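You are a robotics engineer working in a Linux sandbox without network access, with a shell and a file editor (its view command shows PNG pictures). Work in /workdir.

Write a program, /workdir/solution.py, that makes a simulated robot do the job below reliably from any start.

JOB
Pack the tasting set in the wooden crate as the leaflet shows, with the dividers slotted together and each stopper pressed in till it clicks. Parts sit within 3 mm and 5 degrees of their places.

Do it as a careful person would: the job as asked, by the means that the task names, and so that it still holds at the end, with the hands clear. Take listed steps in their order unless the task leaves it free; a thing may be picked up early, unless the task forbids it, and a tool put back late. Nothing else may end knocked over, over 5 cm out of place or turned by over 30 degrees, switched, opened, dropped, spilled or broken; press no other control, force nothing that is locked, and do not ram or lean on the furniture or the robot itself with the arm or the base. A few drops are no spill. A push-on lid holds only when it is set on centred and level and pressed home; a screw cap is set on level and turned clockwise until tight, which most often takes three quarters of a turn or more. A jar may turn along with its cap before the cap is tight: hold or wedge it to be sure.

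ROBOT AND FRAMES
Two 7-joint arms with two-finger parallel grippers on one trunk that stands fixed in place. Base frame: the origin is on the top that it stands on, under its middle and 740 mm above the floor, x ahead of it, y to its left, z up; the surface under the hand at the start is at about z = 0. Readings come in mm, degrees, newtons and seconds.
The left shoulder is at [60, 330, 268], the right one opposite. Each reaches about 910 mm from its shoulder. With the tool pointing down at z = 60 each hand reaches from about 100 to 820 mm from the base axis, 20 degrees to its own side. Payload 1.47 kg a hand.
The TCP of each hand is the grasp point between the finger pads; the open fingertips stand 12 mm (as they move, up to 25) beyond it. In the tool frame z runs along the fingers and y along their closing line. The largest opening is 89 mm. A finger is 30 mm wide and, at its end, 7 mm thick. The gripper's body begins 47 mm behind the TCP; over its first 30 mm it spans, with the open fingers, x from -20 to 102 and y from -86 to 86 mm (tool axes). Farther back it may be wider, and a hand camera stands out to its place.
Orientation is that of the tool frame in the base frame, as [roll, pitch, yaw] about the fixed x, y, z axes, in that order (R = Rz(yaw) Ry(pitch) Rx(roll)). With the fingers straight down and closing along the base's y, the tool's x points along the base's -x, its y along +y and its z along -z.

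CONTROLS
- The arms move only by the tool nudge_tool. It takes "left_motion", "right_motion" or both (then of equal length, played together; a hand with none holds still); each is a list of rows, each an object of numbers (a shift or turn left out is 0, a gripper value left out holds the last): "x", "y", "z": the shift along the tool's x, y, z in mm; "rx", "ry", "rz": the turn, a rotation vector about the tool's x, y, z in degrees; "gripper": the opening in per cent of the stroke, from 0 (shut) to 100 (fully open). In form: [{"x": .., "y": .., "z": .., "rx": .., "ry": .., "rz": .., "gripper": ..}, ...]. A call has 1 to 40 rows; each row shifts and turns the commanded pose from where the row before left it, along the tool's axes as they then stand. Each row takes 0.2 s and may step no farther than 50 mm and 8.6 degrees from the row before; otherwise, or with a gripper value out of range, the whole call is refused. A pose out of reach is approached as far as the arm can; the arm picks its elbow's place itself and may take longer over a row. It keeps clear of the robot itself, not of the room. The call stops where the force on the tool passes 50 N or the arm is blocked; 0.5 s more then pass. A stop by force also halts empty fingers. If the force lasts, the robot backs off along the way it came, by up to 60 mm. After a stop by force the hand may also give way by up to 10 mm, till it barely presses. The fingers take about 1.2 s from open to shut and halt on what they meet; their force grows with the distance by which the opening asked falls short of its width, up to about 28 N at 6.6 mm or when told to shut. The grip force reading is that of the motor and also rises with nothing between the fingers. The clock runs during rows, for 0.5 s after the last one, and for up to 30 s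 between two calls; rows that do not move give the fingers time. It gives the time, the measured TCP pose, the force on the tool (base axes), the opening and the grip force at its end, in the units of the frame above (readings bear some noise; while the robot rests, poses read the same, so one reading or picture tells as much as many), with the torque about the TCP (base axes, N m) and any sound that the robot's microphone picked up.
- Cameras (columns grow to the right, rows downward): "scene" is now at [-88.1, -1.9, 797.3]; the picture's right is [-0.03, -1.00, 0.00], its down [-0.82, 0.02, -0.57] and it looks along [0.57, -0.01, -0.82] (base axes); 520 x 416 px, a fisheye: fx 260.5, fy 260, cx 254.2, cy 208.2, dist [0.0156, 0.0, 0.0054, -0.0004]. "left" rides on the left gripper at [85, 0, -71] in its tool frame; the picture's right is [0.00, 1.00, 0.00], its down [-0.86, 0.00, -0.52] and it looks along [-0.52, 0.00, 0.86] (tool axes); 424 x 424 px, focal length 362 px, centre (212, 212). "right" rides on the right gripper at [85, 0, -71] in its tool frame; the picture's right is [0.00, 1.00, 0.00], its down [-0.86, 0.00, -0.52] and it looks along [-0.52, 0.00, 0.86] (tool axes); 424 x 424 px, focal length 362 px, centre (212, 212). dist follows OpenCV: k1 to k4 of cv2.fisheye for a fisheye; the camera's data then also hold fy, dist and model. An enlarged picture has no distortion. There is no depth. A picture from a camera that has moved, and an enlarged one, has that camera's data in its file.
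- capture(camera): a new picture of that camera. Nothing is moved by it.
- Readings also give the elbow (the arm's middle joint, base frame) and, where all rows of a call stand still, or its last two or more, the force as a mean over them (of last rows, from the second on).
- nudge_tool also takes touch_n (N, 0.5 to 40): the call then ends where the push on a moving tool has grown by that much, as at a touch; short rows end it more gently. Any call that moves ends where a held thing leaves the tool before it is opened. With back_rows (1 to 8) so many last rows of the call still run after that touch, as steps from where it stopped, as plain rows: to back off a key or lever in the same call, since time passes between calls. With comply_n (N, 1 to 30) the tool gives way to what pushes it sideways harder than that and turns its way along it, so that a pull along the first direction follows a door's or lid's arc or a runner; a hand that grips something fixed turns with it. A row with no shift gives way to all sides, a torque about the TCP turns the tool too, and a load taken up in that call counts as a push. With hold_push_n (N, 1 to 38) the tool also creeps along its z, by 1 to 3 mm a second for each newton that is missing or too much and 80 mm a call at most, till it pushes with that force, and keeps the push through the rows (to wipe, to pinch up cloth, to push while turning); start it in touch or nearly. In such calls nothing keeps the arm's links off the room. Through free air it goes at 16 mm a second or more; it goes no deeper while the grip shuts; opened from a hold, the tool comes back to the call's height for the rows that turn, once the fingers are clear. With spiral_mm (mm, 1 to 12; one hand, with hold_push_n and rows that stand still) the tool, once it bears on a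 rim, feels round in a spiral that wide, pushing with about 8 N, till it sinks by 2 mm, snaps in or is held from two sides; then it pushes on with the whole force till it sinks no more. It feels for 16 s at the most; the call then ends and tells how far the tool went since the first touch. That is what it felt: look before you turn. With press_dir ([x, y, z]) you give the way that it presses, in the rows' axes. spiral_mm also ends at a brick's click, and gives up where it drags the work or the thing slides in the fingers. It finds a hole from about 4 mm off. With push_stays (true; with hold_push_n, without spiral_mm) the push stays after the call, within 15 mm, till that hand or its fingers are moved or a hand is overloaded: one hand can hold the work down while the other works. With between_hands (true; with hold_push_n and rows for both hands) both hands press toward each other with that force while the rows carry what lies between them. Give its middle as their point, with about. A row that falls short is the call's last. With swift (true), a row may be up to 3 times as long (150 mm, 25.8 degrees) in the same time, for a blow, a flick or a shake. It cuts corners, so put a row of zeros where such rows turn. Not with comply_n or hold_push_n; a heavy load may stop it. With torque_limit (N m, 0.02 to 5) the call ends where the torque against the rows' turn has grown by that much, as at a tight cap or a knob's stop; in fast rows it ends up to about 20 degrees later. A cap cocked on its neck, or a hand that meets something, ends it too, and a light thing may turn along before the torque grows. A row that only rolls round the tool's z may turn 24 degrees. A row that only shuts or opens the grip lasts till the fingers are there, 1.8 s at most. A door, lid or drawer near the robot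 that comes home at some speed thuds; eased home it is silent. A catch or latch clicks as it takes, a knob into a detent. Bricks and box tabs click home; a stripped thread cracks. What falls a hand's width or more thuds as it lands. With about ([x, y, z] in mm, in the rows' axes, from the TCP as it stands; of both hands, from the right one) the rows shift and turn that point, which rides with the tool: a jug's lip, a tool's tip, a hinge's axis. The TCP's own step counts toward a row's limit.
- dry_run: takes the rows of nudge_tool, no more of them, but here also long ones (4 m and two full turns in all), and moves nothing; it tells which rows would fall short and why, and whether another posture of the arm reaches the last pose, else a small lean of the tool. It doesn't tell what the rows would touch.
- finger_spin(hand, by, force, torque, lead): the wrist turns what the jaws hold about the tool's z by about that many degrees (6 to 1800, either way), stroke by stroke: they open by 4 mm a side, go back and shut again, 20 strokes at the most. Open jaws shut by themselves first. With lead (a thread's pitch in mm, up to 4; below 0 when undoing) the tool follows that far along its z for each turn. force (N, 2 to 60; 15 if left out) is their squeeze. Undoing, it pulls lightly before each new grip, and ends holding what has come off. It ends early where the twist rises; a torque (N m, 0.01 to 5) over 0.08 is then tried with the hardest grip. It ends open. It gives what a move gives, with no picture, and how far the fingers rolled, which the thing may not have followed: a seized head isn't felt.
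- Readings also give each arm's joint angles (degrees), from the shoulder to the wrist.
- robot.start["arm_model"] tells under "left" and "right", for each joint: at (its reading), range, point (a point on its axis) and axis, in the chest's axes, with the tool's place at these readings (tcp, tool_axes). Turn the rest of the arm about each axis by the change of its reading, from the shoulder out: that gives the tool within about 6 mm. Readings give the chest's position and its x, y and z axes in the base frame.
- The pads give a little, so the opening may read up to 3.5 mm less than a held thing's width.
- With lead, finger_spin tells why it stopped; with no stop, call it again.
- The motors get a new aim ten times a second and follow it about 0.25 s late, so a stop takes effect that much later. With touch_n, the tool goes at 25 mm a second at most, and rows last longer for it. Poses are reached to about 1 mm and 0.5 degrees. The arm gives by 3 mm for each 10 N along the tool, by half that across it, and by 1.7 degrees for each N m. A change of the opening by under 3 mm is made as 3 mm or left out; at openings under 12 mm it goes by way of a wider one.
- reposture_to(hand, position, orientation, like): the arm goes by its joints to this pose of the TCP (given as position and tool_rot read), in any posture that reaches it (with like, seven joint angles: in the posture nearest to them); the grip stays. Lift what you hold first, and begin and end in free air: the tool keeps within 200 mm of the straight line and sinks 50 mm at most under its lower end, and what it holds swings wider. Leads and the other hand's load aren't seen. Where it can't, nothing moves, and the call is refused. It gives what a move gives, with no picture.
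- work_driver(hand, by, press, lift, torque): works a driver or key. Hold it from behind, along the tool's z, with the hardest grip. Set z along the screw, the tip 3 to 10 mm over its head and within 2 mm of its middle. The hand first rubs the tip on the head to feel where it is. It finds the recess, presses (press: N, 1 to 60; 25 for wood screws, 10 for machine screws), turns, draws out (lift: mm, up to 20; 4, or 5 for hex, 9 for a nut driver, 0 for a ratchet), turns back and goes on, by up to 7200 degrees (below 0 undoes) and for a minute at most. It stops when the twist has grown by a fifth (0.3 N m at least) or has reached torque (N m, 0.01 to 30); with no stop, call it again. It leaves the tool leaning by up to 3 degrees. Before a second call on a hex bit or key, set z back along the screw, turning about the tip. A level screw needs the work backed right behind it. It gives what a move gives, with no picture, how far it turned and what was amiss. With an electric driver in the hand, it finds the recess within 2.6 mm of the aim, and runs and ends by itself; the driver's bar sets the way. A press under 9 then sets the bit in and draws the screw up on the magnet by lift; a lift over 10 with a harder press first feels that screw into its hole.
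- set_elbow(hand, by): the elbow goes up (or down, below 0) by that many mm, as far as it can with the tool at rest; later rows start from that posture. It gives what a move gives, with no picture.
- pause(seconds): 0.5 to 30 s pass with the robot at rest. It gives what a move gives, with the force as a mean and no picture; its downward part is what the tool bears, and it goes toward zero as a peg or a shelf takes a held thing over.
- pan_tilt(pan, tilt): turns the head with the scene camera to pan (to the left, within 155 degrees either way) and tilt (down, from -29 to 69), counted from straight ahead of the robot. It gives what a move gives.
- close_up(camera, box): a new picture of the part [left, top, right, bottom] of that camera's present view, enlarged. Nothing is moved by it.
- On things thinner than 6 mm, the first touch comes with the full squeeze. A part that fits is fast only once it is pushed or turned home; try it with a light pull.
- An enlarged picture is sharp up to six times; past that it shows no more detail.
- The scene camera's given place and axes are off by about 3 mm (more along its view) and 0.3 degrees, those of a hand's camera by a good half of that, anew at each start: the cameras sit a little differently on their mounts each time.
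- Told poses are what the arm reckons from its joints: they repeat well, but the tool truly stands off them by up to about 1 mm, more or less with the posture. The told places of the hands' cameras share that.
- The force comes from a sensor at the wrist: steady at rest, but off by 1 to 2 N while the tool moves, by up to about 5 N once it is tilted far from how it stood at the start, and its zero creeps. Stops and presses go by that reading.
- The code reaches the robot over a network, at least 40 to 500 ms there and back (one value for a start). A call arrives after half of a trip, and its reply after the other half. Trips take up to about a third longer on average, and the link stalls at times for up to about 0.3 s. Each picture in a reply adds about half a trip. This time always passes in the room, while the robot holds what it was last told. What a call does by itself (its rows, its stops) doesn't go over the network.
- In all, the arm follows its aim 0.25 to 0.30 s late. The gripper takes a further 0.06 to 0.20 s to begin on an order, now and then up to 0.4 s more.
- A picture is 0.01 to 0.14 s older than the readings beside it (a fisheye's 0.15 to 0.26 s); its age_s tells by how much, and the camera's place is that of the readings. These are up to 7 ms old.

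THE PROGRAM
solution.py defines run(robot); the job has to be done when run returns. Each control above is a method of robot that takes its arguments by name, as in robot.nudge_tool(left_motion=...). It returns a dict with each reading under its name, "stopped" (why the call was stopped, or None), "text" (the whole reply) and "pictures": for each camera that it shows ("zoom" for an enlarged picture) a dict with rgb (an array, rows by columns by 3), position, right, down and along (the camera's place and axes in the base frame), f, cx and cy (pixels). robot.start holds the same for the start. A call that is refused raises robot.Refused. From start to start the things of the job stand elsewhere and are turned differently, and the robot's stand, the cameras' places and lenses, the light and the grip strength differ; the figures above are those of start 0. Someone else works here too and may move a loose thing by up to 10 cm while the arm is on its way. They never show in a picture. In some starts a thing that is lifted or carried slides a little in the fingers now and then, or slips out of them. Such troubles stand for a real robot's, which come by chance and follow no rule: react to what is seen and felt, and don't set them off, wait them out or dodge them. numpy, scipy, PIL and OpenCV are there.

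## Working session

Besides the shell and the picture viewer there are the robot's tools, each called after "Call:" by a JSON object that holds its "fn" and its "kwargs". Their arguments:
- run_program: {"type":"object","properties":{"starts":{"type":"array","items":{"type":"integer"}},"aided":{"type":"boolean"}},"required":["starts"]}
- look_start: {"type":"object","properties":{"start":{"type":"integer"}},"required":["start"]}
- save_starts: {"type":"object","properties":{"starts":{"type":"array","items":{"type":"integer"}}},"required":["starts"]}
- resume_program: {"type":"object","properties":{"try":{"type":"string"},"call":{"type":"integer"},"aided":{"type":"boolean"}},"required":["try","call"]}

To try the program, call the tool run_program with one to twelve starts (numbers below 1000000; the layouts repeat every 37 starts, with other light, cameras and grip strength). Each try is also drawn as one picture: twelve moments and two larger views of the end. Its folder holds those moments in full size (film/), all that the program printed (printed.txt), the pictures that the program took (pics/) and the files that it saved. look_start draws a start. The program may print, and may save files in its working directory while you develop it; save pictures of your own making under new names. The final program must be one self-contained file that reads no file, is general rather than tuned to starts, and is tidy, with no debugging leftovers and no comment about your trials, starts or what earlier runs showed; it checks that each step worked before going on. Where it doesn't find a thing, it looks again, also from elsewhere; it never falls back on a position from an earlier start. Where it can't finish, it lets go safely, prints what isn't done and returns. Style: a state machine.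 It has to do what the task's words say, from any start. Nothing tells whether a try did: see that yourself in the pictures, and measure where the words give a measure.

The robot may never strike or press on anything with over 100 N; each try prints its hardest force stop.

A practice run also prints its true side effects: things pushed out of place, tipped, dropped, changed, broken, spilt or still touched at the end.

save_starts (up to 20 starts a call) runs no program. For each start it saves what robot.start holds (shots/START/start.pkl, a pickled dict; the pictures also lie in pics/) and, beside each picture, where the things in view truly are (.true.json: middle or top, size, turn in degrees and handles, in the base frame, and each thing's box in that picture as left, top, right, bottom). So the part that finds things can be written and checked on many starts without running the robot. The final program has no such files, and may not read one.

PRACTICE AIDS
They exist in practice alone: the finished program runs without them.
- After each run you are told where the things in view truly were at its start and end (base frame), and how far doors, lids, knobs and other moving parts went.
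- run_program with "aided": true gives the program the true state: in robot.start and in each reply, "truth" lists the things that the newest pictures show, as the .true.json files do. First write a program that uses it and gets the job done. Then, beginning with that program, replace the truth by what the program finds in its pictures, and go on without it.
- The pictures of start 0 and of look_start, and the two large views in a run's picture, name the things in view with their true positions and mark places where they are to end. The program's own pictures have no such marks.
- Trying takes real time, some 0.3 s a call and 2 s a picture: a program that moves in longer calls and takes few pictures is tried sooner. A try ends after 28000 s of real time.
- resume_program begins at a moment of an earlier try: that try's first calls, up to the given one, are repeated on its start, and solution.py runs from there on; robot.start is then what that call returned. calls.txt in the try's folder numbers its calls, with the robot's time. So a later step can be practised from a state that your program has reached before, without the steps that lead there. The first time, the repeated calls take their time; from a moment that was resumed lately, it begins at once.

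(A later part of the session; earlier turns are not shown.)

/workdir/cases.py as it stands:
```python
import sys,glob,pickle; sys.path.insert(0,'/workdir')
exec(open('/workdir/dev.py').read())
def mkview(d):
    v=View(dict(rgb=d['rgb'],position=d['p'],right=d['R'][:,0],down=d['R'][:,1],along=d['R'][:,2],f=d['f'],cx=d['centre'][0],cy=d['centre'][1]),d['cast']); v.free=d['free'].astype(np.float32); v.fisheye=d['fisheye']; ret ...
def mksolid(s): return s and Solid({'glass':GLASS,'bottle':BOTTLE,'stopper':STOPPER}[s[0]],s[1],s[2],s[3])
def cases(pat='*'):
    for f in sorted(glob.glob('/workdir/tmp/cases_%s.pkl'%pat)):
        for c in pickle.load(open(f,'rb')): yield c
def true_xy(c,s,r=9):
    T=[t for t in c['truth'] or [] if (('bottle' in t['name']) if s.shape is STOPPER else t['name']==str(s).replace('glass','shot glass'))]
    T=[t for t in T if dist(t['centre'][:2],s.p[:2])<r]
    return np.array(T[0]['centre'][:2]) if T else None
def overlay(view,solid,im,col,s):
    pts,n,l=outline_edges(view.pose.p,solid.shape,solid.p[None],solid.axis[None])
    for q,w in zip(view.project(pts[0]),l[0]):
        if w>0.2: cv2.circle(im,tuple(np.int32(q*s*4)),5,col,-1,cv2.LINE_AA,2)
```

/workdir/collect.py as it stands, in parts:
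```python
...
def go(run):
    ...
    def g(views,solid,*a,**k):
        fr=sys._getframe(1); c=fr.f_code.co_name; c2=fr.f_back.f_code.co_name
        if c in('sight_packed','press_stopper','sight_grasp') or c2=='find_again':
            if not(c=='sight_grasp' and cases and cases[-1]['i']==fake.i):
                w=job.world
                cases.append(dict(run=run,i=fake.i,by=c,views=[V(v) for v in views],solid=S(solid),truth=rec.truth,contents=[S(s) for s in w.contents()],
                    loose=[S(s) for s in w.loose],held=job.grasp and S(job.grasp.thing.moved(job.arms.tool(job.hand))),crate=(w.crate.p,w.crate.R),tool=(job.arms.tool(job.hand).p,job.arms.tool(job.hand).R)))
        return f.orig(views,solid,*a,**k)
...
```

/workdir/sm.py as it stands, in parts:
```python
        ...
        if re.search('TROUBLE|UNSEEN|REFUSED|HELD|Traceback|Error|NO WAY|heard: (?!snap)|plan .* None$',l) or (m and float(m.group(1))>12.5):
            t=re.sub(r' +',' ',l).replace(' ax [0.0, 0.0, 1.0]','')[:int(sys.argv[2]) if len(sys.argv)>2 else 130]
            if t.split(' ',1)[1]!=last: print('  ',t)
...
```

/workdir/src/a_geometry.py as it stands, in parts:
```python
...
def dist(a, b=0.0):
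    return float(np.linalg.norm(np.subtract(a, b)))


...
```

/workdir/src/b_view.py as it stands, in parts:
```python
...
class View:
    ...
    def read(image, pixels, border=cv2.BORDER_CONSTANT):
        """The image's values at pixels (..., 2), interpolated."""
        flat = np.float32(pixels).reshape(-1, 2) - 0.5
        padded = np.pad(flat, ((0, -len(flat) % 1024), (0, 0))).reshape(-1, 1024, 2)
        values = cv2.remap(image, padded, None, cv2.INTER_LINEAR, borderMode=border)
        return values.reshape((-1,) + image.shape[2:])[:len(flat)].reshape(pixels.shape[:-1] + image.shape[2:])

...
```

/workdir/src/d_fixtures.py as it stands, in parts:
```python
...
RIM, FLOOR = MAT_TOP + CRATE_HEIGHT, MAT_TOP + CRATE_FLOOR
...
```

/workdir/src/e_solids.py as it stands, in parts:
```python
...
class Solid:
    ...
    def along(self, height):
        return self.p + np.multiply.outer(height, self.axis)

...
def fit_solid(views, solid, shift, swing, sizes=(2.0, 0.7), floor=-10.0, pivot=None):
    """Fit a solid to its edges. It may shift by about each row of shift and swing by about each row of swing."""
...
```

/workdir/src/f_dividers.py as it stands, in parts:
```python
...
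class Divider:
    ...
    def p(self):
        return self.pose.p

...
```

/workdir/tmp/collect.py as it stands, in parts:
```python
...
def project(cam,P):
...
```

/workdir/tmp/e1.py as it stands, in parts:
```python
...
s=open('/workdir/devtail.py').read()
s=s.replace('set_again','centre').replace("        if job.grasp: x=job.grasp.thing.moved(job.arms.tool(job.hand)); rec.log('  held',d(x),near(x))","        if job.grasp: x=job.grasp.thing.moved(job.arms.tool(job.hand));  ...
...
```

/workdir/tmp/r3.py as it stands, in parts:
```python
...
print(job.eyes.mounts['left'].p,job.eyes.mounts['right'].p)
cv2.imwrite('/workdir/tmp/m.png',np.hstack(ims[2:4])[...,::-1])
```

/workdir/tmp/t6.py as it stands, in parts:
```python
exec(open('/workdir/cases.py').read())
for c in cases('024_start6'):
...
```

Call:
{"fn": "run_program", "kwargs": {"starts": [4,7,8,9,10,11,12,13], "aided": true}}

```text
start 4: the program ran to its end; ended at 1534 s after 999 calls; force stops 0; side effects: none; picture: runs/026_start4/film.png
truly, at the start (base frame, mm): wooden crate middle [365.0, -20.0, 35.0], turned -90.0 degrees; long divider middle [405.0, 248.0, 32.0], turned -90.0 degrees; long divider middle [445.0, 248.0, 32.0], turned -90.0 degrees; short divider middle [285.0, 240.0, 32.0], turned -90.0 degrees; short divider middle [325.0, 240.0, 32.0], turned -90.0 degrees; short divider middle [365.0, 240.0, 32.0], turned -90.0 degrees; blue bottle middle [368.0, -408.0, 57.0], turned -53.0 degrees; blue shot glass middle [208.0, -333.0, 39.0], turned -87.0 degrees; blue shot glass middle [357.0, -256.0, 39.0], turned 90.0 degrees; blue shot glass middle [444.0, -320.0, 39.0], turned 90.0 degrees; green bottle middle [484.0, -378.0, 57.0], turned 175.0 degrees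; green shot glass middle [259.0, -215.0, 39.0], turned -72.0 degrees; green shot glass middle [333.0, -186.0, 39.0], turned 112.0 degrees; green shot glass middle [444.0, -256.0, 39.0], turned 90.0 degrees; orange shot glass middle [444.0, -192.0, 39.0], turned 90.0 degrees; orange shot glass middle [155.0, -221.0, 30.0], turned 46.0 degrees
truly, at the end (base frame, mm): wooden crate middle [366.0, -19.0, 35.0], turned -90.0 degrees; long divider middle [338.0, -20.0, 38.0], turned -90.0 degrees; long divider middle [395.0, -20.0, 38.0], turned -90.0 degrees; short divider middle [366.0, 37.0, 38.0], turned 0.0 degrees; short divider middle [367.0, -20.0, 38.0], turned -180.0 degrees; short divider middle [367.0, -77.0, 38.0], turned -180.0 degrees; blue bottle middle [424.0, 67.0, 63.0], turned -52.0 degrees; blue shot glass middle [424.0, -105.0, 45.0], turned -85.0 degrees; blue shot glass middle [422.0, 9.0, 45.0], turned 90.0 degrees; blue shot glass middle [423.0, -48.0, 45.0], turned 90.0 degrees; green bottle middle [366.0, 67.0, 63.0], turned 176.0 degrees; green shot glass middle [365.0, -48.0, 45.0], turned -72.0 degrees; green shot glass middle [366.0, 8.0, 45.0], turned 113.0 degrees; green shot glass middle [366.0, -106.0, 45.0], turned 150.0 degrees; orange bottle middle [309.0, 66.0, 63.0], turned -41.0 degrees; orange shot glass middle [308.0, 9.0, 45.0], turned 90.0 degrees
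The tasting set is packed.
calls 999 clock 1534.5 cpu 76

start 7: the program ran to its end; ended at 1405 s after 753 calls; force stops 0; side effects: none; picture: runs/026_start7/film.png
truly, at the start (base frame, mm): wooden crate middle [365.0, 130.0, 35.0], turned -90.0 degrees; long divider middle [405.0, 398.0, 32.0], turned -90.0 degrees; long divider middle [445.0, 398.0, 32.0], turned -90.0 degrees; short divider middle [285.0, 390.0, 32.0], turned -90.0 degrees; short divider middle [325.0, 390.0, 32.0], turned -90.0 degrees; short divider middle [365.0, 390.0, 32.0], turned -90.0 degrees; blue bottle middle [411.0, -350.0, 24.0], turned 172.0 degrees; blue shot glass middle [117.0, -103.0, 30.0], turned 41.0 degrees; blue shot glass middle [357.0, -106.0, 39.0], turned 90.0 degrees; blue shot glass middle [444.0, -170.0, 39.0], turned 90.0 degrees; green bottle middle [494.0, -254.0, 57.0], turned -121.0 degrees; green shot glass middle [260.0, -188.0, 39.0], turned -90.0 degrees; green shot glass middle [357.0, -42.0, 39.0], turned 90.0 degrees; green shot glass middle [560.0, -143.0, 20.0], turned 89.0 degrees; orange bottle middle [206.0, -340.0, 22.0], turned 175.0 degrees; orange shot glass middle [444.0, -42.0, 39.0], turned 90.0 degrees
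truly, at the end (base frame, mm): wooden crate middle [366.0, 130.0, 35.0], turned -90.0 degrees; long divider middle [338.0, 130.0, 38.0], turned -90.0 degrees; long divider middle [468.0, 398.0, 19.0], turned -90.0 degrees; short divider middle [285.0, 390.0, 32.0], turned -90.0 degrees; short divider middle [325.0, 390.0, 32.0], turned -90.0 degrees; short divider middle [365.0, 390.0, 32.0], turned -90.0 degrees; blue bottle middle [411.0, -350.0, 24.0], turned 172.0 degrees; blue shot glass middle [117.0, -103.0, 30.0], turned 41.0 degrees; blue shot glass middle [357.0, -106.0, 39.0], turned 90.0 degrees; blue shot glass middle [444.0, -170.0, 39.0], turned 90.0 degrees; green bottle middle [494.0, -254.0, 57.0], turned -121.0 degrees; green shot glass middle [260.0, -188.0, 39.0], turned -90.0 degrees; green shot glass middle [357.0, -42.0, 39.0], turned 90.0 degrees; green shot glass middle [560.0, -143.0, 20.0], turned 89.0 degrees; orange bottle middle [206.0, -340.0, 22.0], turned 175.0 degrees; orange shot glass middle [444.0, -42.0, 39.0], turned 90.0 degrees
Trouble in state take: stopped in row 5 (left hand): the held thing left the tool; the commanded pose is now the measured one
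Trouble in state tamp_divider: the long divider isn't in its seat
Trouble in state tamp_divider: the long divider isn't in its seat
Trouble in state tamp_divider: the long divider isn't in its seat
Trouble in state tamp_divider: the long divider isn't in its seat
Trouble in state tamp_divider: the long divider isn't in its seat
Trouble in state tamp_divider: the long divider isn't in its seat
Trouble in state tamp_divider: the long divider isn't in its seat
Trouble in state tamp_divider: the long divider isn't in its seat
Not done: long divider not seated, short divider not seated, short divider not seated, short divider not seated, orange bottle not packed, green bottle not packed, blue bottle not packed, orange glass not packed, orange glass not packed, orange glass not packed, green glass not packed, green glass not packed, green glass not packed, blue glass not packed, blue glass not packed, blue glass not packed, stopper of the orange bottle not clicked in, stopper of the green bottle not clicked in, stopper of the blue bottle not clicked in
calls 753 clock 1405.0 cpu 95

start 8: the program ran to its end; ended at 2413 s after 1572 calls; force stops 0; side effects: none; picture: runs/026_start8/film.png
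truly, at the start (base frame, mm): wooden crate middle [365.0, 80.0, 35.0], turned -90.0 degrees; long divider middle [405.0, 348.0, 32.0], turned -90.0 degrees; long divider middle [445.0, 348.0, 32.0], turned -90.0 degrees; short divider middle [285.0, 340.0, 32.0], turned -90.0 degrees; short divider middle [325.0, 340.0, 32.0], turned -90.0 degrees; short divider middle [365.0, 340.0, 32.0], turned -90.0 degrees; blue bottle middle [357.0, -284.0, 57.0], turned 90.0 degrees; blue shot glass middle [270.0, -92.0, 39.0], turned 90.0 degrees; blue shot glass middle [357.0, -156.0, 39.0], turned 90.0 degrees; blue shot glass middle [444.0, -244.0, 39.0], turned 158.0 degrees; green bottle middle [463.0, -379.0, 22.0], turned 6.0 degrees; green shot glass middle [98.0, -209.0, 30.0], turned -80.0 degrees; green shot glass middle [357.0, -92.0, 39.0], turned 90.0 degrees; green shot glass middle [475.0, -157.0, 39.0], turned 134.0 degrees; orange bottle middle [277.0, -157.0, 57.0], turned 82.0 degrees; orange shot glass middle [444.0, -92.0, 39.0], turned 90.0 degrees
truly, at the end (base frame, mm): wooden crate middle [365.0, 81.0, 35.0], turned -90.0 degrees; long divider middle [337.0, 80.0, 38.0], turned -90.0 degrees; long divider middle [394.0, 80.0, 38.0], turned -90.0 degrees; short divider middle [366.0, 138.0, 38.0], turned -180.0 degrees; short divider middle [366.0, 80.0, 38.0], turned -180.0 degrees; short divider middle [366.0, 23.0, 38.0], turned -180.0 degrees; blue bottle middle [423.0, 167.0, 63.0], turned 90.0 degrees; blue shot glass middle [270.0, -92.0, 39.0], turned 90.0 degrees; blue shot glass middle [357.0, -156.0, 39.0], turned 90.0 degrees; blue shot glass middle [444.0, -244.0, 39.0], turned 158.0 degrees; green bottle middle [367.0, 167.0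, 63.0], turned 5.0 degrees; green shot glass middle [98.0, -209.0, 30.0], turned -80.0 degrees; green shot glass middle [357.0, -92.0, 39.0], turned 90.0 degrees; green shot glass middle [475.0, -157.0, 39.0], turned 134.0 degrees; orange bottle middle [309.0, 167.0, 63.0], turned 82.0 degrees; orange shot glass middle [444.0, -92.0, 39.0], turned 90.0 degrees
Trouble in state take: the stopper isn't seen where it was
Trouble in state seat_stopper: the stopper doesn't go in
Trouble in state seat_stopper: the stopper doesn't go in
Trouble in state seat_stopper: the stopper doesn't go in
Trouble in state seat_stopper: the stopper doesn't go in
Trouble in state seat_stopper: the stopper doesn't go in
Trouble in state seat_stopper: the stopper doesn't go in
Trouble in state seat_stopper: the stopper doesn't go in
Trouble in state seat_stopper: the stopper doesn't go in
Not done: orange glass not packed, orange glass not packed, orange glass not packed, green glass not packed, green glass not packed, green glass not packed, blue glass not packed, blue glass not packed, blue glass not packed, orange bottle not centred, stopper of the orange bottle not clicked in
calls 1572 clock 2412.9 cpu 76

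start 9: the program ran to its end; ended at 2330 s after 1614 calls; force stops 0; side effects: none; picture: runs/026_start9/film.png
truly, at the start (base frame, mm): wooden crate middle [365.0, 80.0, 35.0], turned -90.0 degrees; long divider middle [405.0, 348.0, 32.0], turned -90.0 degrees; long divider middle [445.0, 348.0, 32.0], turned -90.0 degrees; short divider middle [285.0, 340.0, 32.0], turned -90.0 degrees; short divider middle [325.0, 340.0, 32.0], turned -90.0 degrees; short divider middle [365.0, 340.0, 32.0], turned -90.0 degrees; blue bottle middle [567.0, -270.0, 22.0], turned -85.0 degrees; blue shot glass middle [253.0, -218.0, 39.0], turned 5.0 degrees; blue shot glass middle [357.0, -156.0, 39.0], turned 90.0 degrees; blue shot glass middle [444.0, -220.0, 39.0], turned 90.0 degrees; green bottle middle [406.0, -303.0, 57.0], turned 149.0 degrees; green shot glass middle [144.0, -103.0, 30.0], turned -117.0 degrees; green shot glass middle [357.0, -92.0, 39.0], turned 90.0 degrees; green shot glass middle [444.0, -156.0, 39.0], turned 90.0 degrees; orange bottle middle [216.0, -302.0, 57.0], turned -60.0 degrees; orange shot glass middle [470.0, -77.0, 39.0], turned -2.0 degrees
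truly, at the end (base frame, mm): wooden crate middle [366.0, 81.0, 35.0], turned -90.0 degrees; long divider middle [338.0, 80.0, 38.0], turned -90.0 degrees; long divider middle [395.0, 80.0, 38.0], turned -90.0 degrees; short divider middle [367.0, 137.0, 38.0], turned 180.0 degrees; short divider middle [367.0, 80.0, 38.0], turned 180.0 degrees; short divider middle [367.0, 22.0, 38.0], turned 180.0 degrees; blue bottle middle [423.0, 165.0, 63.0], turned -154.0 degrees; blue shot glass middle [253.0, -218.0, 39.0], turned 5.0 degrees; blue shot glass middle [357.0, -156.0, 39.0], turned 90.0 degrees; blue shot glass middle [444.0, -220.0, 39.0], turned 90.0 degrees; green bottle middle [367.0, 166.0, 63.0], turned 148.0 degrees; green shot glass middle [144.0, -103.0, 30.0], turned -117.0 degrees; green shot glass middle [357.0, -92.0, 39.0], turned 90.0 degrees; green shot glass middle [444.0, -156.0, 39.0], turned 90.0 degrees; orange bottle middle [310.0, 166.0, 63.0], turned -58.0 degrees; orange shot glass middle [470.0, -77.0, 39.0], turned -2.0 degrees
Trouble in state take: the stopper isn't seen where it was
Trouble in state seat_stopper: the stopper doesn't go in
Trouble in state seat_stopper: the stopper doesn't go in
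Trouble in state seat_stopper: the stopper doesn't go in
Trouble in state seat_stopper: the stopper doesn't go in
Trouble in state seat_stopper: the stopper doesn't go in
Trouble in state seat_stopper: the stopper doesn't go in
Trouble in state seat_stopper: the stopper doesn't go in
Trouble in state seat_stopper: the stopper doesn't go in
Not done: orange glass not packed, orange glass not packed, orange glass not packed, green glass not packed, green glass not packed, green glass not packed, blue glass not packed, blue glass not packed, blue glass not packed, orange bottle not centred, stopper of the orange bottle not clicked in
calls 1614 clock 2329.9 cpu 81

start 10: the program ran to its end; ended at 476 s after 273 calls; force stops 0; side effects: none; picture: runs/026_start10/film.png
truly, at the start (base frame, mm): wooden crate middle [315.0, 80.0, 35.0], turned -90.0 degrees; long divider middle [355.0, 348.0, 32.0], turned -90.0 degrees; long divider middle [395.0, 348.0, 32.0], turned -90.0 degrees; short divider middle [235.0, 340.0, 32.0], turned -90.0 degrees; short divider middle [275.0, 340.0, 32.0], turned -90.0 degrees; short divider middle [315.0, 340.0, 32.0], turned -90.0 degrees; blue bottle middle [327.0, -394.0, 27.0], turned -176.0 degrees; blue shot glass middle [83.0, -116.0, 30.0], turned -94.0 degrees; blue shot glass middle [307.0, -156.0, 39.0], turned 90.0 degrees; blue shot glass middle [518.0, -299.0, 20.0], turned -76.0 degrees; green bottle middle [394.0, -284.0, 57.0], turned 90.0 degrees; green shot glass middle [184.0, -101.0, 39.0], turned 178.0 degrees; green shot glass middle [307.0, -92.0, 39.0], turned 90.0 degrees; green shot glass middle [394.0, -156.0, 39.0], turned 90.0 degrees; orange bottle middle [220.0, -284.0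, 57.0], turned 90.0 degrees; orange shot glass middle [394.0, -92.0, 39.0], turned 90.0 degrees
truly, at the end (base frame, mm): wooden crate middle [316.0, 80.0, 35.0], turned -90.0 degrees; long divider middle [287.0, 80.0, 38.0], turned -90.0 degrees; long divider middle [344.0, 80.0, 38.0], turned -90.0 degrees; short divider middle [316.0, 137.0, 38.0], turned -180.0 degrees; short divider middle [275.0, 342.0, 32.0], turned -89.0 degrees; short divider middle [315.0, 340.0, 32.0], turned -90.0 degrees; blue shot glass middle [83.0, -116.0, 30.0], turned -94.0 degrees; blue shot glass middle [518.0, -299.0, 20.0], turned -76.0 degrees; green bottle middle [394.0, -284.0, 57.0], turned 90.0 degrees; orange shot glass middle [23.0, -185.0, 30.0], turned -147.0 degrees; orange shot glass middle [327.0, -256.0, 39.0], turned -108.0 degrees; cork stopper middle [137.0, -8.0, 13.0], turned 104.0 degrees; cork stopper middle [177.0, 25.0, 24.0], turned 90.0 degrees; grey work board middle [305.0, 80.0, 12.0], turned -90.0 degrees; tasting set leaflet middle [570.0, 94.0, 133.0], turned -89.0 degrees
Trouble in state take: stopped in row 5 (right hand): the held thing left the tool; the commanded pose is now the measured one
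Trouble in state survey: no way leads there
Trouble in state survey: no way leads there
Trouble in state survey: no way leads there
Trouble in state survey: no way leads there
Trouble in state survey: no way leads there
Trouble in state survey: no way leads there
Trouble in state survey: no way leads there
Trouble in state survey: no way leads there
The hand could not be cleared: no way leads there
Not done: short divider not seated, short divider not seated, orange bottle not packed, green bottle not packed, blue bottle not packed, orange glass not packed, orange glass not packed, orange glass not packed, green glass not packed, green glass not packed, green glass not packed, blue glass not packed, blue glass not packed, blue glass not packed, stopper of the orange bottle not clicked in, stopper of the green bottle not clicked in, stopper of the blue bottle not clicked in
calls 273 clock 473.2 cpu 44

start 11: the program ran to its end; ended at 2107 s after 1279 calls; force stops 0; side effects: none; picture: runs/026_start11/film.png
truly, at the start (base frame, mm): wooden crate middle [365.0, 30.0, 35.0], turned -90.0 degrees; long divider middle [405.0, 298.0, 32.0], turned -90.0 degrees; long divider middle [445.0, 298.0, 32.0], turned -90.0 degrees; short divider middle [285.0, 290.0, 32.0], turned -90.0 degrees; short divider middle [325.0, 290.0, 32.0], turned -90.0 degrees; short divider middle [365.0, 290.0, 32.0], turned -90.0 degrees; blue bottle middle [374.0, -443.0, 25.0], turned 11.0 degrees; blue shot glass middle [178.0, -163.0, 30.0], turned 145.0 degrees; blue shot glass middle [357.0, -206.0, 39.0], turned 90.0 degrees; blue shot glass middle [556.0, -272.0, 20.0], turned -91.0 degrees; green bottle middle [441.0, -366.0, 57.0], turned 173.0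 degrees; green shot glass middle [207.0, -327.0, 39.0], turned 179.0 degrees; green shot glass middle [332.0, -136.0, 39.0], turned -168.0 degrees; green shot glass middle [444.0, -206.0, 39.0], turned 90.0 degrees; orange bottle middle [298.0, -447.0, 26.0], turned -176.0 degrees; orange shot glass middle [421.0, -137.0, 39.0], turned 153.0 degrees
truly, at the end (base frame, mm): wooden crate middle [366.0, 31.0, 35.0], turned -90.0 degrees; long divider middle [338.0, 30.0, 38.0], turned -90.0 degrees; long divider middle [395.0, 30.0, 38.0], turned -90.0 degrees; short divider middle [366.0, 87.0, 38.0], turned 0.0 degrees; short divider middle [367.0, 29.0, 38.0], turned -180.0 degrees; short divider middle [367.0, -28.0, 38.0], turned -180.0 degrees; blue bottle middle [425.0, 116.0, 63.0], turned 50.0 degrees; blue shot glass middle [423.0, 1.0, 45.0], turned -21.0 degrees; blue shot glass middle [423.0, 58.0, 45.0], turned 90.0 degrees; blue shot glass middle [424.0, -55.0, 45.0], turned 55.0 degrees; green bottle middle [367.0, 116.0, 63.0], turned 180.0 degrees; green shot glass middle [367.0, -56.0, 45.0], turned 153.0 degrees; green shot glass middle [366.0, 58.0, 45.0], turned -168.0 degrees; green shot glass middle [366.0, 1.0, 45.0], turned 89.0 degrees; orange bottle middle [310.0, 115.0, 63.0], turned 10.0 degrees; orange shot glass middle [309.0, 59.0, 45.0], turned 166.0 degrees
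Trouble in state take: the fingers met something on their way to the blue bottle
Trouble in state take: stopped in row 5 (right hand): the held thing left the tool; the commanded pose is now the measured one
Trouble in state take: stopped in row 5 (right hand): the held thing left the tool; the commanded pose is now the measured one
The tasting set is packed.
calls 1279 clock 2106.7 cpu 101

start 12: the program ran to its end; ended at 924 s after 485 calls; force stops 0; side effects: none; picture: runs/026_start12/film.png
truly, at the start (base frame, mm): wooden crate middle [365.0, 130.0, 35.0], turned -90.0 degrees; long divider middle [405.0, 398.0, 32.0], turned -90.0 degrees; long divider middle [445.0, 398.0, 32.0], turned -90.0 degrees; short divider middle [285.0, 390.0, 32.0], turned -90.0 degrees; short divider middle [325.0, 390.0, 32.0], turned -90.0 degrees; short divider middle [365.0, 390.0, 32.0], turned -90.0 degrees; blue bottle middle [351.0, -263.0, 57.0], turned -67.0 degrees; blue shot glass middle [247.0, -91.0, 39.0], turned -84.0 degrees; blue shot glass middle [357.0, -106.0, 39.0], turned 90.0 degrees; blue shot glass middle [444.0, -170.0, 39.0], turned 90.0 degrees; green bottle middle [474.0, -265.0, 57.0], turned 104.0 degrees; green shot glass middle [270.0, -170.0, 39.0], turned 90.0 degrees; green shot glass middle [357.0, -42.0, 39.0], turned 90.0 degrees; green shot glass middle [444.0, -106.0, 39.0], turned 90.0 degrees; orange bottle middle [150.0, -267.0, 22.0], turned -92.0 degrees; orange shot glass middle [444.0, -42.0, 39.0], turned 90.0 degrees
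truly, at the end (base frame, mm): wooden crate middle [365.0, 130.0, 35.0], turned -90.0 degrees; long divider middle [337.0, 129.0, 38.0], turned -90.0 degrees; long divider middle [394.0, 129.0, 38.0], turned -90.0 degrees; short divider middle [365.0, 187.0, 38.0], turned 180.0 degrees; short divider middle [366.0, 130.0, 38.0], turned 180.0 degrees; short divider middle [366.0, 72.0, 38.0], turned -180.0 degrees; blue bottle middle [422.0, 214.0, 63.0], turned -67.0 degrees; blue shot glass middle [247.0, -91.0, 39.0], turned -84.0 degrees; blue shot glass middle [357.0, -106.0, 39.0], turned 90.0 degrees; blue shot glass middle [444.0, -170.0, 39.0], turned 90.0 degrees; green bottle middle [365.0, 215.0, 63.0], turned 104.0 degrees; green shot glass middle [270.0, -170.0, 39.0], turned 90.0 degrees; green shot glass middle [357.0, -42.0, 39.0], turned 90.0 degrees; green shot glass middle [444.0, -106.0, 39.0], turned 90.0 degrees; orange bottle middle [169.0, -308.0, 22.0], turned -98.0 degrees; orange shot glass middle [444.0, -42.0, 39.0], turned 90.0 degrees
Trouble in state carry: the orange bottle can't be put there as it is held
Trouble in state set_down: the orange bottle lands on something
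Trouble in state set_down: the orange bottle lands on something
Trouble in state set_down: the orange bottle lands on something
Trouble in state set_down: the orange bottle lands on something
Trouble in state set_down: the orange bottle lands on something
Trouble in state set_down: the orange bottle lands on something
Trouble in state set_down: the orange bottle lands on something
Trouble in state set_down: the orange bottle lands on something
Not done: orange bottle not packed, orange glass not packed, orange glass not packed, orange glass not packed, green glass not packed, green glass not packed, green glass not packed, blue glass not packed, blue glass not packed, blue glass not packed, stopper of the orange bottle not clicked in, stopper of the green bottle not clicked in, stopper of the blue bottle not clicked in
calls 485 clock 924.2 cpu 40

start 13: the program ran to its end; ended at 484 s after 283 calls; force stops 0; side effects: divider short is still touched; picture: runs/026_start13/film.png
truly, at the start (base frame, mm): wooden crate middle [315.0, 80.0, 35.0], turned -90.0 degrees; long divider middle [355.0, 348.0, 32.0], turned -90.0 degrees; long divider middle [395.0, 348.0, 32.0], turned -90.0 degrees; short divider middle [235.0, 340.0, 32.0], turned -90.0 degrees; short divider middle [275.0, 340.0, 32.0], turned -90.0 degrees; short divider middle [315.0, 340.0, 32.0], turned -90.0 degrees; blue bottle middle [307.0, -284.0, 57.0], turned 90.0 degrees; blue shot glass middle [220.0, -92.0, 39.0], turned 90.0 degrees; blue shot glass middle [307.0, -156.0, 39.0], turned 90.0 degrees; blue shot glass middle [394.0, -220.0, 39.0], turned 90.0 degrees; green bottle middle [440.0, -317.0, 57.0], turned 155.0 degrees; green shot glass middle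 [93.0, -218.0, 30.0], turned 170.0 degrees; green shot glass middle [307.0, -92.0, 39.0], turned 90.0 degrees; green shot glass middle [509.0, -209.0, 20.0], turned -100.0 degrees; orange bottle middle [201.0, -380.0, 22.0], turned 2.0 degrees; orange shot glass middle [381.0, -122.0, 39.0], turned -36.0 degrees
truly, at the end (base frame, mm): wooden crate middle [315.0, 80.0, 35.0], turned -90.0 degrees; long divider middle [287.0, 79.0, 38.0], turned -90.0 degrees; long divider middle [344.0, 79.0, 38.0], turned -90.0 degrees; short divider middle [316.0, 135.0, 38.0], turned 180.0 degrees; short divider middle [275.0, 340.0, 101.0], turned -90.0 degrees; short divider middle [315.0, 340.0, 32.0], turned -90.0 degrees; blue bottle middle [307.0, -284.0, 57.0], turned 90.0 degrees; blue shot glass middle [394.0, -220.0, 39.0], turned 90.0 degrees; green bottle middle [440.0, -317.0, 57.0], turned 155.0 degrees; green shot glass middle [93.0, -218.0, 30.0], turned 170.0 degrees; green shot glass middle [509.0, -209.0, 20.0], turned -100.0 degrees; orange shot glass middle [117.0, -132.0, 30.0], turned 77.0 degrees; orange shot glass middle [307.0, -220.0, 39.0], turned 90.0 degrees; cork stopper middle [138.0, -35.0, 13.0], turned 122.0 degrees; cork stopper middle [177.0, 25.0, 24.0], turned 90.0 degrees; grey work board middle [305.0, 80.0, 12.0], turned -90.0 degrees
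Trouble in state carry: the short divider can't be put there as it is held
Trouble in state recover: no way leads there
Trouble in state recover: no way leads there
Trouble in state recover: no way leads there
Trouble in state recover: no way leads there
Trouble in state recover: no way leads there
Trouble in state recover: no way leads there
Trouble in state recover: no way leads there
Trouble in state recover: no way leads there
The hand could not be cleared: no way leads there
Not done: short divider not seated, short divider not seated, orange bottle not packed, green bottle not packed, blue bottle not packed, orange glass not packed, orange glass not packed, orange glass not packed, green glass not packed, green glass not packed, green glass not packed, blue glass not packed, blue glass not packed, blue glass not packed, stopper of the orange bottle not clicked in, stopper of the green bottle not clicked in, stopper of the blue bottle not clicked in
calls 283 clock 481.1 cpu 60
```

```bash
cd /workdir; grep -n "TROUBLE" runs/026_start8/log.txt | head -3; grep -v "STATE\|shift" runs/026_start8/log.txt | sed 's/ ax \[0.0, 0.0, 1.0\]//g; s/  */ /g' | awk -F/ '$1>330 || /^ /' | sed -n 18,110p | cut -c1-170
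```

```text
197:564/981 TROUBLE take the stopper isn't seen where it was
273:757/1267 TROUBLE seat_stopper the stopper doesn't go in
317:870/1428 TROUBLE seat_stopper the stopper doesn't go in
 stopper [226.8 134.6 24. ] q0.59 
333/628 REPOSTURE left
339/638 fit track orange bottle [ 277. -157.3 56.5] moved [1.7 0.1 0. ] 0deg q0.62 err [ 0. -0.3 -0.5] tilt 0
342/646 gap 22.7
358/669 lower 0.1 xy [-0.6 -0.1] F [0.1, 0.6, -0.3]
363/674 offset orange bottle [-0.4 0.6] q0.59 err [ 1.7 0.3 -0.5] tilt 0
363/674 plan blue bottle [ 356.3 -284.2 56.5] right b0 w23 c0/1/0 lean 0/0 way [0. 0. 1.] to blue bottle [422.1 165.3 63.5]
369/682 fit track blue bottle [ 357.1 -284.1 56.5] moved [0.8 0.2 0. ] 0deg q0.54 err [ 0.1 -0.1 -0.5] tilt 0
372/690 gap 21.9
386/712 lower 0.0 xy [0.1 0.2] F [0.2, 0.2, 0.1]
391/717 offset blue bottle [0.3 0.3] q0.75 err [-0. -0.3 -0.5] tilt 0
391/717 plan green bottle [ 462.6 -379.1 20.8] ax [0.1, -0.99, -0.02] right b60 w44 c2/7/18 lean 31/60 way [0. 0. 1.] to green bottle [ 530. -460. 48.5]
398/732 fit track green bottle [ 462.8 -376.8 20.8] ax [0.11, -0.99, -0.02] moved [0.2 2.3 0. ] 0deg q0.57 err [-0.2 2.2 -1.2] tilt 90
401/740 gap 43.2
415/764 lower -1.6 xy [ 0.2 -0.1] F [-0.2, -0.4, 0.2]
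420/771 plan green bottle [ 530. -460. 47.5] right b0 w23 c0/4/3 lean 0/0 way [0. 0. 1.] to green bottle [364.7 164.8 63.5]
426/778 fit track green bottle [ 530. -460.1 47.5] moved [ 0. -0.1 0. ] 0deg q0.57 err [-1. -0.1 -0.5] tilt 0
430/787 gap 22.4
450/828 lower 0.2 xy [0.4 0.2] F [0.0, 0.3, -0.3]
455/834 crate sight_crate [364.8 79.1] -89.9 q0.70 [array([365., 81.])]
455/834 crate sight_crate [365.5 79.7] -89.8 q0.65 [array([365., 81.])]
455/834 offset green bottle [-0.5 1.6] q0.58 err [ 0.8 -0.3 -0.5] tilt 0
455/834 plan stopper [226.8 134.6 24. ] right b0 w24 c0/4/0 lean 0/0 way [0. 0. 1.] to stopper [422.5 165. 120. ]
462/841 fit track stopper [227.1 134.9 24. ] moved [0.3 0.2 0. ] 0deg q0.41 
465/849 gap 23.5
476/859 crate sight_crate [364.7 78.9] -89.9 q0.70 [array([365., 81.])]
476/859 crate sight_crate [365.6 79.8] -90.0 q0.64 [array([365., 81.])]
476/859 offset blue bottle [ 0.1 -3.3] q0.48 err [-2.7 0.1 -0.5] tilt 0
482/871 lower 12.9 xy [0.3 0.5] F [-0.4, 0.1, -0.1]
492/880 crate sight_crate [364.8 79.1] -89.8 q0.69 [array([365., 81.])]
492/880 crate sight_crate [365.5 79.5] -90.0 q0.64 [array([365., 81.])]
492/880 offset blue bottle [ 0.5 -3.7] q0.49 err [-3.3 -0.4 -0.5] tilt 0
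497/891 lower 13.0 xy [0.7 0.3] F [-0.5, 0.3, -0.4]
506/899 crate sight_crate [364.7 78.9] -89.9 q0.70 [array([365., 81.])]
506/899 crate sight_crate [365.7 79.3] -89.9 q0.64 [array([365., 81.])]
506/899 offset blue bottle [ 0. -4.] q0.52 err [-3.4 -0.2 -0.5] tilt 0
512/911 lower 13.0 xy [0.3 0.9] F [-0.2, 0.2, 0.1]
521/919 crate sight_crate [364.8 79.1] -89.8 q0.69 [array([365., 81.])]
521/919 crate sight_crate [365.4 79.4] -89.9 q0.64 [array([365., 81.])]
521/919 offset blue bottle [ 0.2 -3.8] q0.49 err [-3.6 -0.2 -0.5] tilt 0
525/930 lower 1.8 xy [-0.4 0. ] F [0.1, 0.3, 0.5]
534/941 crate sight_crate [364.8 79.1] -89.8 q0.69 [array([365., 81.])]
534/941 crate sight_crate [365.6 79.7] -89.9 q0.65 [array([365., 81.])]
534/941 offset blue bottle [-0.3 0.4] q0.55 err [ 0.9 0.6 -0.5] tilt 0
535/944 gap 0.0
541/954 lower 1.7 xy [0. 0.4] F [0.0, 0.2, 0.3]
548/962 ['heard: snap']
556/972 crate sight_crate [364.9 79.3] -89.8 q0.70 [array([365., 81.])]
556/972 crate sight_crate [366. 79.7] -89.9 q0.65 [array([365., 81.])]
556/972 offset blue bottle [-0.8 0.7] q0.53 err [ 0.5 0.1 -0.5] tilt 0
556/972 plan stopper [181.3 -32.2 13.3] ax [-0.04, -0.01, 1.0] right b0 w24 c0/1/0 lean 3/0 way [0. 0. 1.] to stopper [367.4 165.7 120. ]
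560/981 drift right [-35. -4. 37. -0. 21. 1. -16.] [ 68. -19. 1. 158. -3. 40. -124.]
563/981 fit track stopper [181.2 -32.3 13.3] ax [-0.04, -0.01, 1.0] moved [-0.1 -0.1 0. ] 0deg q0.27 
564/981 fit track stopper [171.4 -29.7 13.3] ax [-0.04, -0.01, 1.0] moved [-9.8 2.5 0. ] 0deg q0.13 
564/981 TROUBLE take the stopper isn't seen where it was
571/996 REPOSTURE right
573/996 crate find_crate [364.4 79.9] -89.9 q0.69 [array([365., 81.])]
573/996 mat [354.6 79.1] q0.36
577/1011 drift right [-19. -1. 11. -0. 9. 1. -12.] [-48. -49. 1. 137. -4. 87. 43.]
603/1054 drift right [ 18. -1. -11. -0. -11. 1. 11.] [-21. -49. -1. 141. 4. 76. -22.]
604/1054 crate survey [365.1 79.5] -89.8 q0.64 [array([365., 81.])]
604/1054 fit take_stock stopper [364.7 164.7 110. ] moved [-1.7 -0.8 0. ] 0deg q0.18 
604/1054 fit take_stock stopper [307.8 165.6 110. ] moved [-0.6 0.4 0. ] 0deg q0.27 
604/1054 identify 8 views; unseen []
604/1054 plan stopper [181.2 -32.9 13.3] ax [-0.04, -0.01, 1.0] right b0 w24 c0/4/4 lean 3/0 way [0. 0. 1.] to stopper [366.4 165.5 120. ]
608/1066 drift right [-37. -5. 40. -0. 23. 2. -18.] [ 68. -19. 1. 158. -3. 40. 56.]
611/1066 fit track stopper [181.3 -32.3 13.3] ax [-0.04, -0.01, 1.0] moved [0.1 0.6 0. ] 0deg q0.63 
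614/1074 gap 23.5
626/1086 crate sight_crate [365. 79.3] -89.8 q0.70 [array([365., 81.])]
626/1086 crate sight_crate [365.3 79.6] -89.7 q0.62 [array([365., 81.])]
626/1086 offset green bottle [-0.4 1.7] q0.69 err [-0.4 -0.4 -0.5] tilt 0
629/1095 lower 1.9 xy [0.1 0.6] F [-0.2, 0.4, 0.0]
639/1107 crate sight_crate [364.7 79.2] -89.8 q0.70 [array([365., 81.])]
639/1107 offset green bottle [-0.3 0.7] q0.52 err [-1.4 -0.2 -0.5] tilt 0
640/1110 gap 0.0
644/1118 lower 1.6 xy [ 0.9 -0. ] F [-0.3, 0.4, 0.3]
650/1125 ['heard: snap']
656/1132 crate sight_crate [364.8 79.2] -89.9 q0.70 [array([365., 81.])]
656/1132 offset green bottle [-0.9 1.2] q0.52 err [-0.8 -0.7 -0.5] tilt 0
656/1132 plan stopper [131.7 -10.1 12. ] right b0 w24 c0/1/0 lean 0/0 way [0. 0. 1.] to stopper [308.5 165.3 120. ]
662/1140 fit track stopper [131.2 -9.7 12. ] moved [-0.5 0.4 0. ] 0deg q0.63 
665/1148 gap 24.0
677/1159 crate sight_crate [364.8 79.2] -89.8 q0.71 [array([365., 81.])]
677/1159 offset orange bottle [1.1 3.6] q0.53 err [ 3.9 -0.7 -0.5] tilt 0
681/1169 lower 12.3 xy [0. 0.8] F [-0.3, 0.1, -0.4]
691/1177 crate sight_crate [365. 79.5] -89.8 q0.71 [array([365., 81.])]
691/1177 offset orange bottle [0.2 3.7] q0.51 err [ 3.9 0.1 -0.5] tilt 0
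695/1187 lower 12.5 xy [-0.3 0.3] F [-0.4, 0.0, -0.1]
706/1197 crate sight_crate [365. 79.5] -89.8 q0.71 [array([365., 81.])]
706/1197 offset orange bottle [-0.1 4. ] q0.51 err [ 4.2 0.4 -0.5] tilt 0
710/1206 lower 12.3 xy [-0. 0.5] F [0.0, 0.4, -0.2]
720/1215 crate sight_crate [364.8 79.3] -89.9 q0.71 [array([365., 81.])]
720/1215 offset orange bottle [1.1 4. ] q0.51 err [ 4. -0.9 -0.5] tilt 0
```

```bash
cd /workdir && (python3 collect.py 026_start8 & python3 collect.py 026_start9; wait) 2>&1 | grep -v Trouble | cut -c1-200; cat > tmp/t7.py <<'E'
exec(open('/workdir/cases.py').read())
out=[]
for pat,idx in (('026_start8',(476,677,626)),('026_start9',None)):
  n=0
  for c in cases(pat):
    if c['by']=='sight_packed' and c['held'] and (idx is None or c['i'] in idx):
        v=mkview(c['views'][0]); s=mksolid(c['solid']); t=true_xy(c,s)
        r,q=fit_solid([v],s,3*np.eye(3)[:2],[],(3.0,1.5,0.7),RIM)
        if idx is None and (dist(r.p[:2],t)<2.5 or n>=1): continue
        n+=1
        im=v.rgb.copy(); m=v.free<0.5; im[m]=(0.8*im[m]+[40,0,0]).astype(np.uint8); k=4
        im=cv2.resize(im,None,fx=k,fy=k,interpolation=cv2.INTER_CUBIC)
        overlay(v,r,im,(255,0,0),k); overlay(v,replace(s,p=np.append(t,s.p[2])),im,(0,255,0),k)
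        u=np.int32(v.project(s.along(30)[None])[0]*k); out.append(im[max(0,u[1]-250):max(0,u[1]-250)+560,u[0]-230:u[0]+230]); print(c['i'],s,r.p[:2]-t,q)
cv2.imwrite('/workdir/tmp/m.png',np.hstack(out)[...,::-1])
E
python3 tmp/t7.py
```

```text
Not done: orange glass not packed, orange glass not packed, orange glass not packed, green glass not packed, green glass not packed, green glass not packed, blue glass not packed, blue glass not packe
026_start8 1572 1572 151
Not done: orange glass not packed, orange glass not packed, orange glass not packed, green glass not packed, green glass not packed, green glass not packed, blue glass not packed, blue glass not packe
026_start9 1614 1614 156
476 blue bottle [-2.7  0.1] 0.47772684532590537
626 green bottle [-0.4 -0.4] 0.6894198591232774
677 orange bottle [ 3.9 -0.7] 0.5284444274302008
509 blue bottle [-3.1 -0.3] 0.5228303182421398
```

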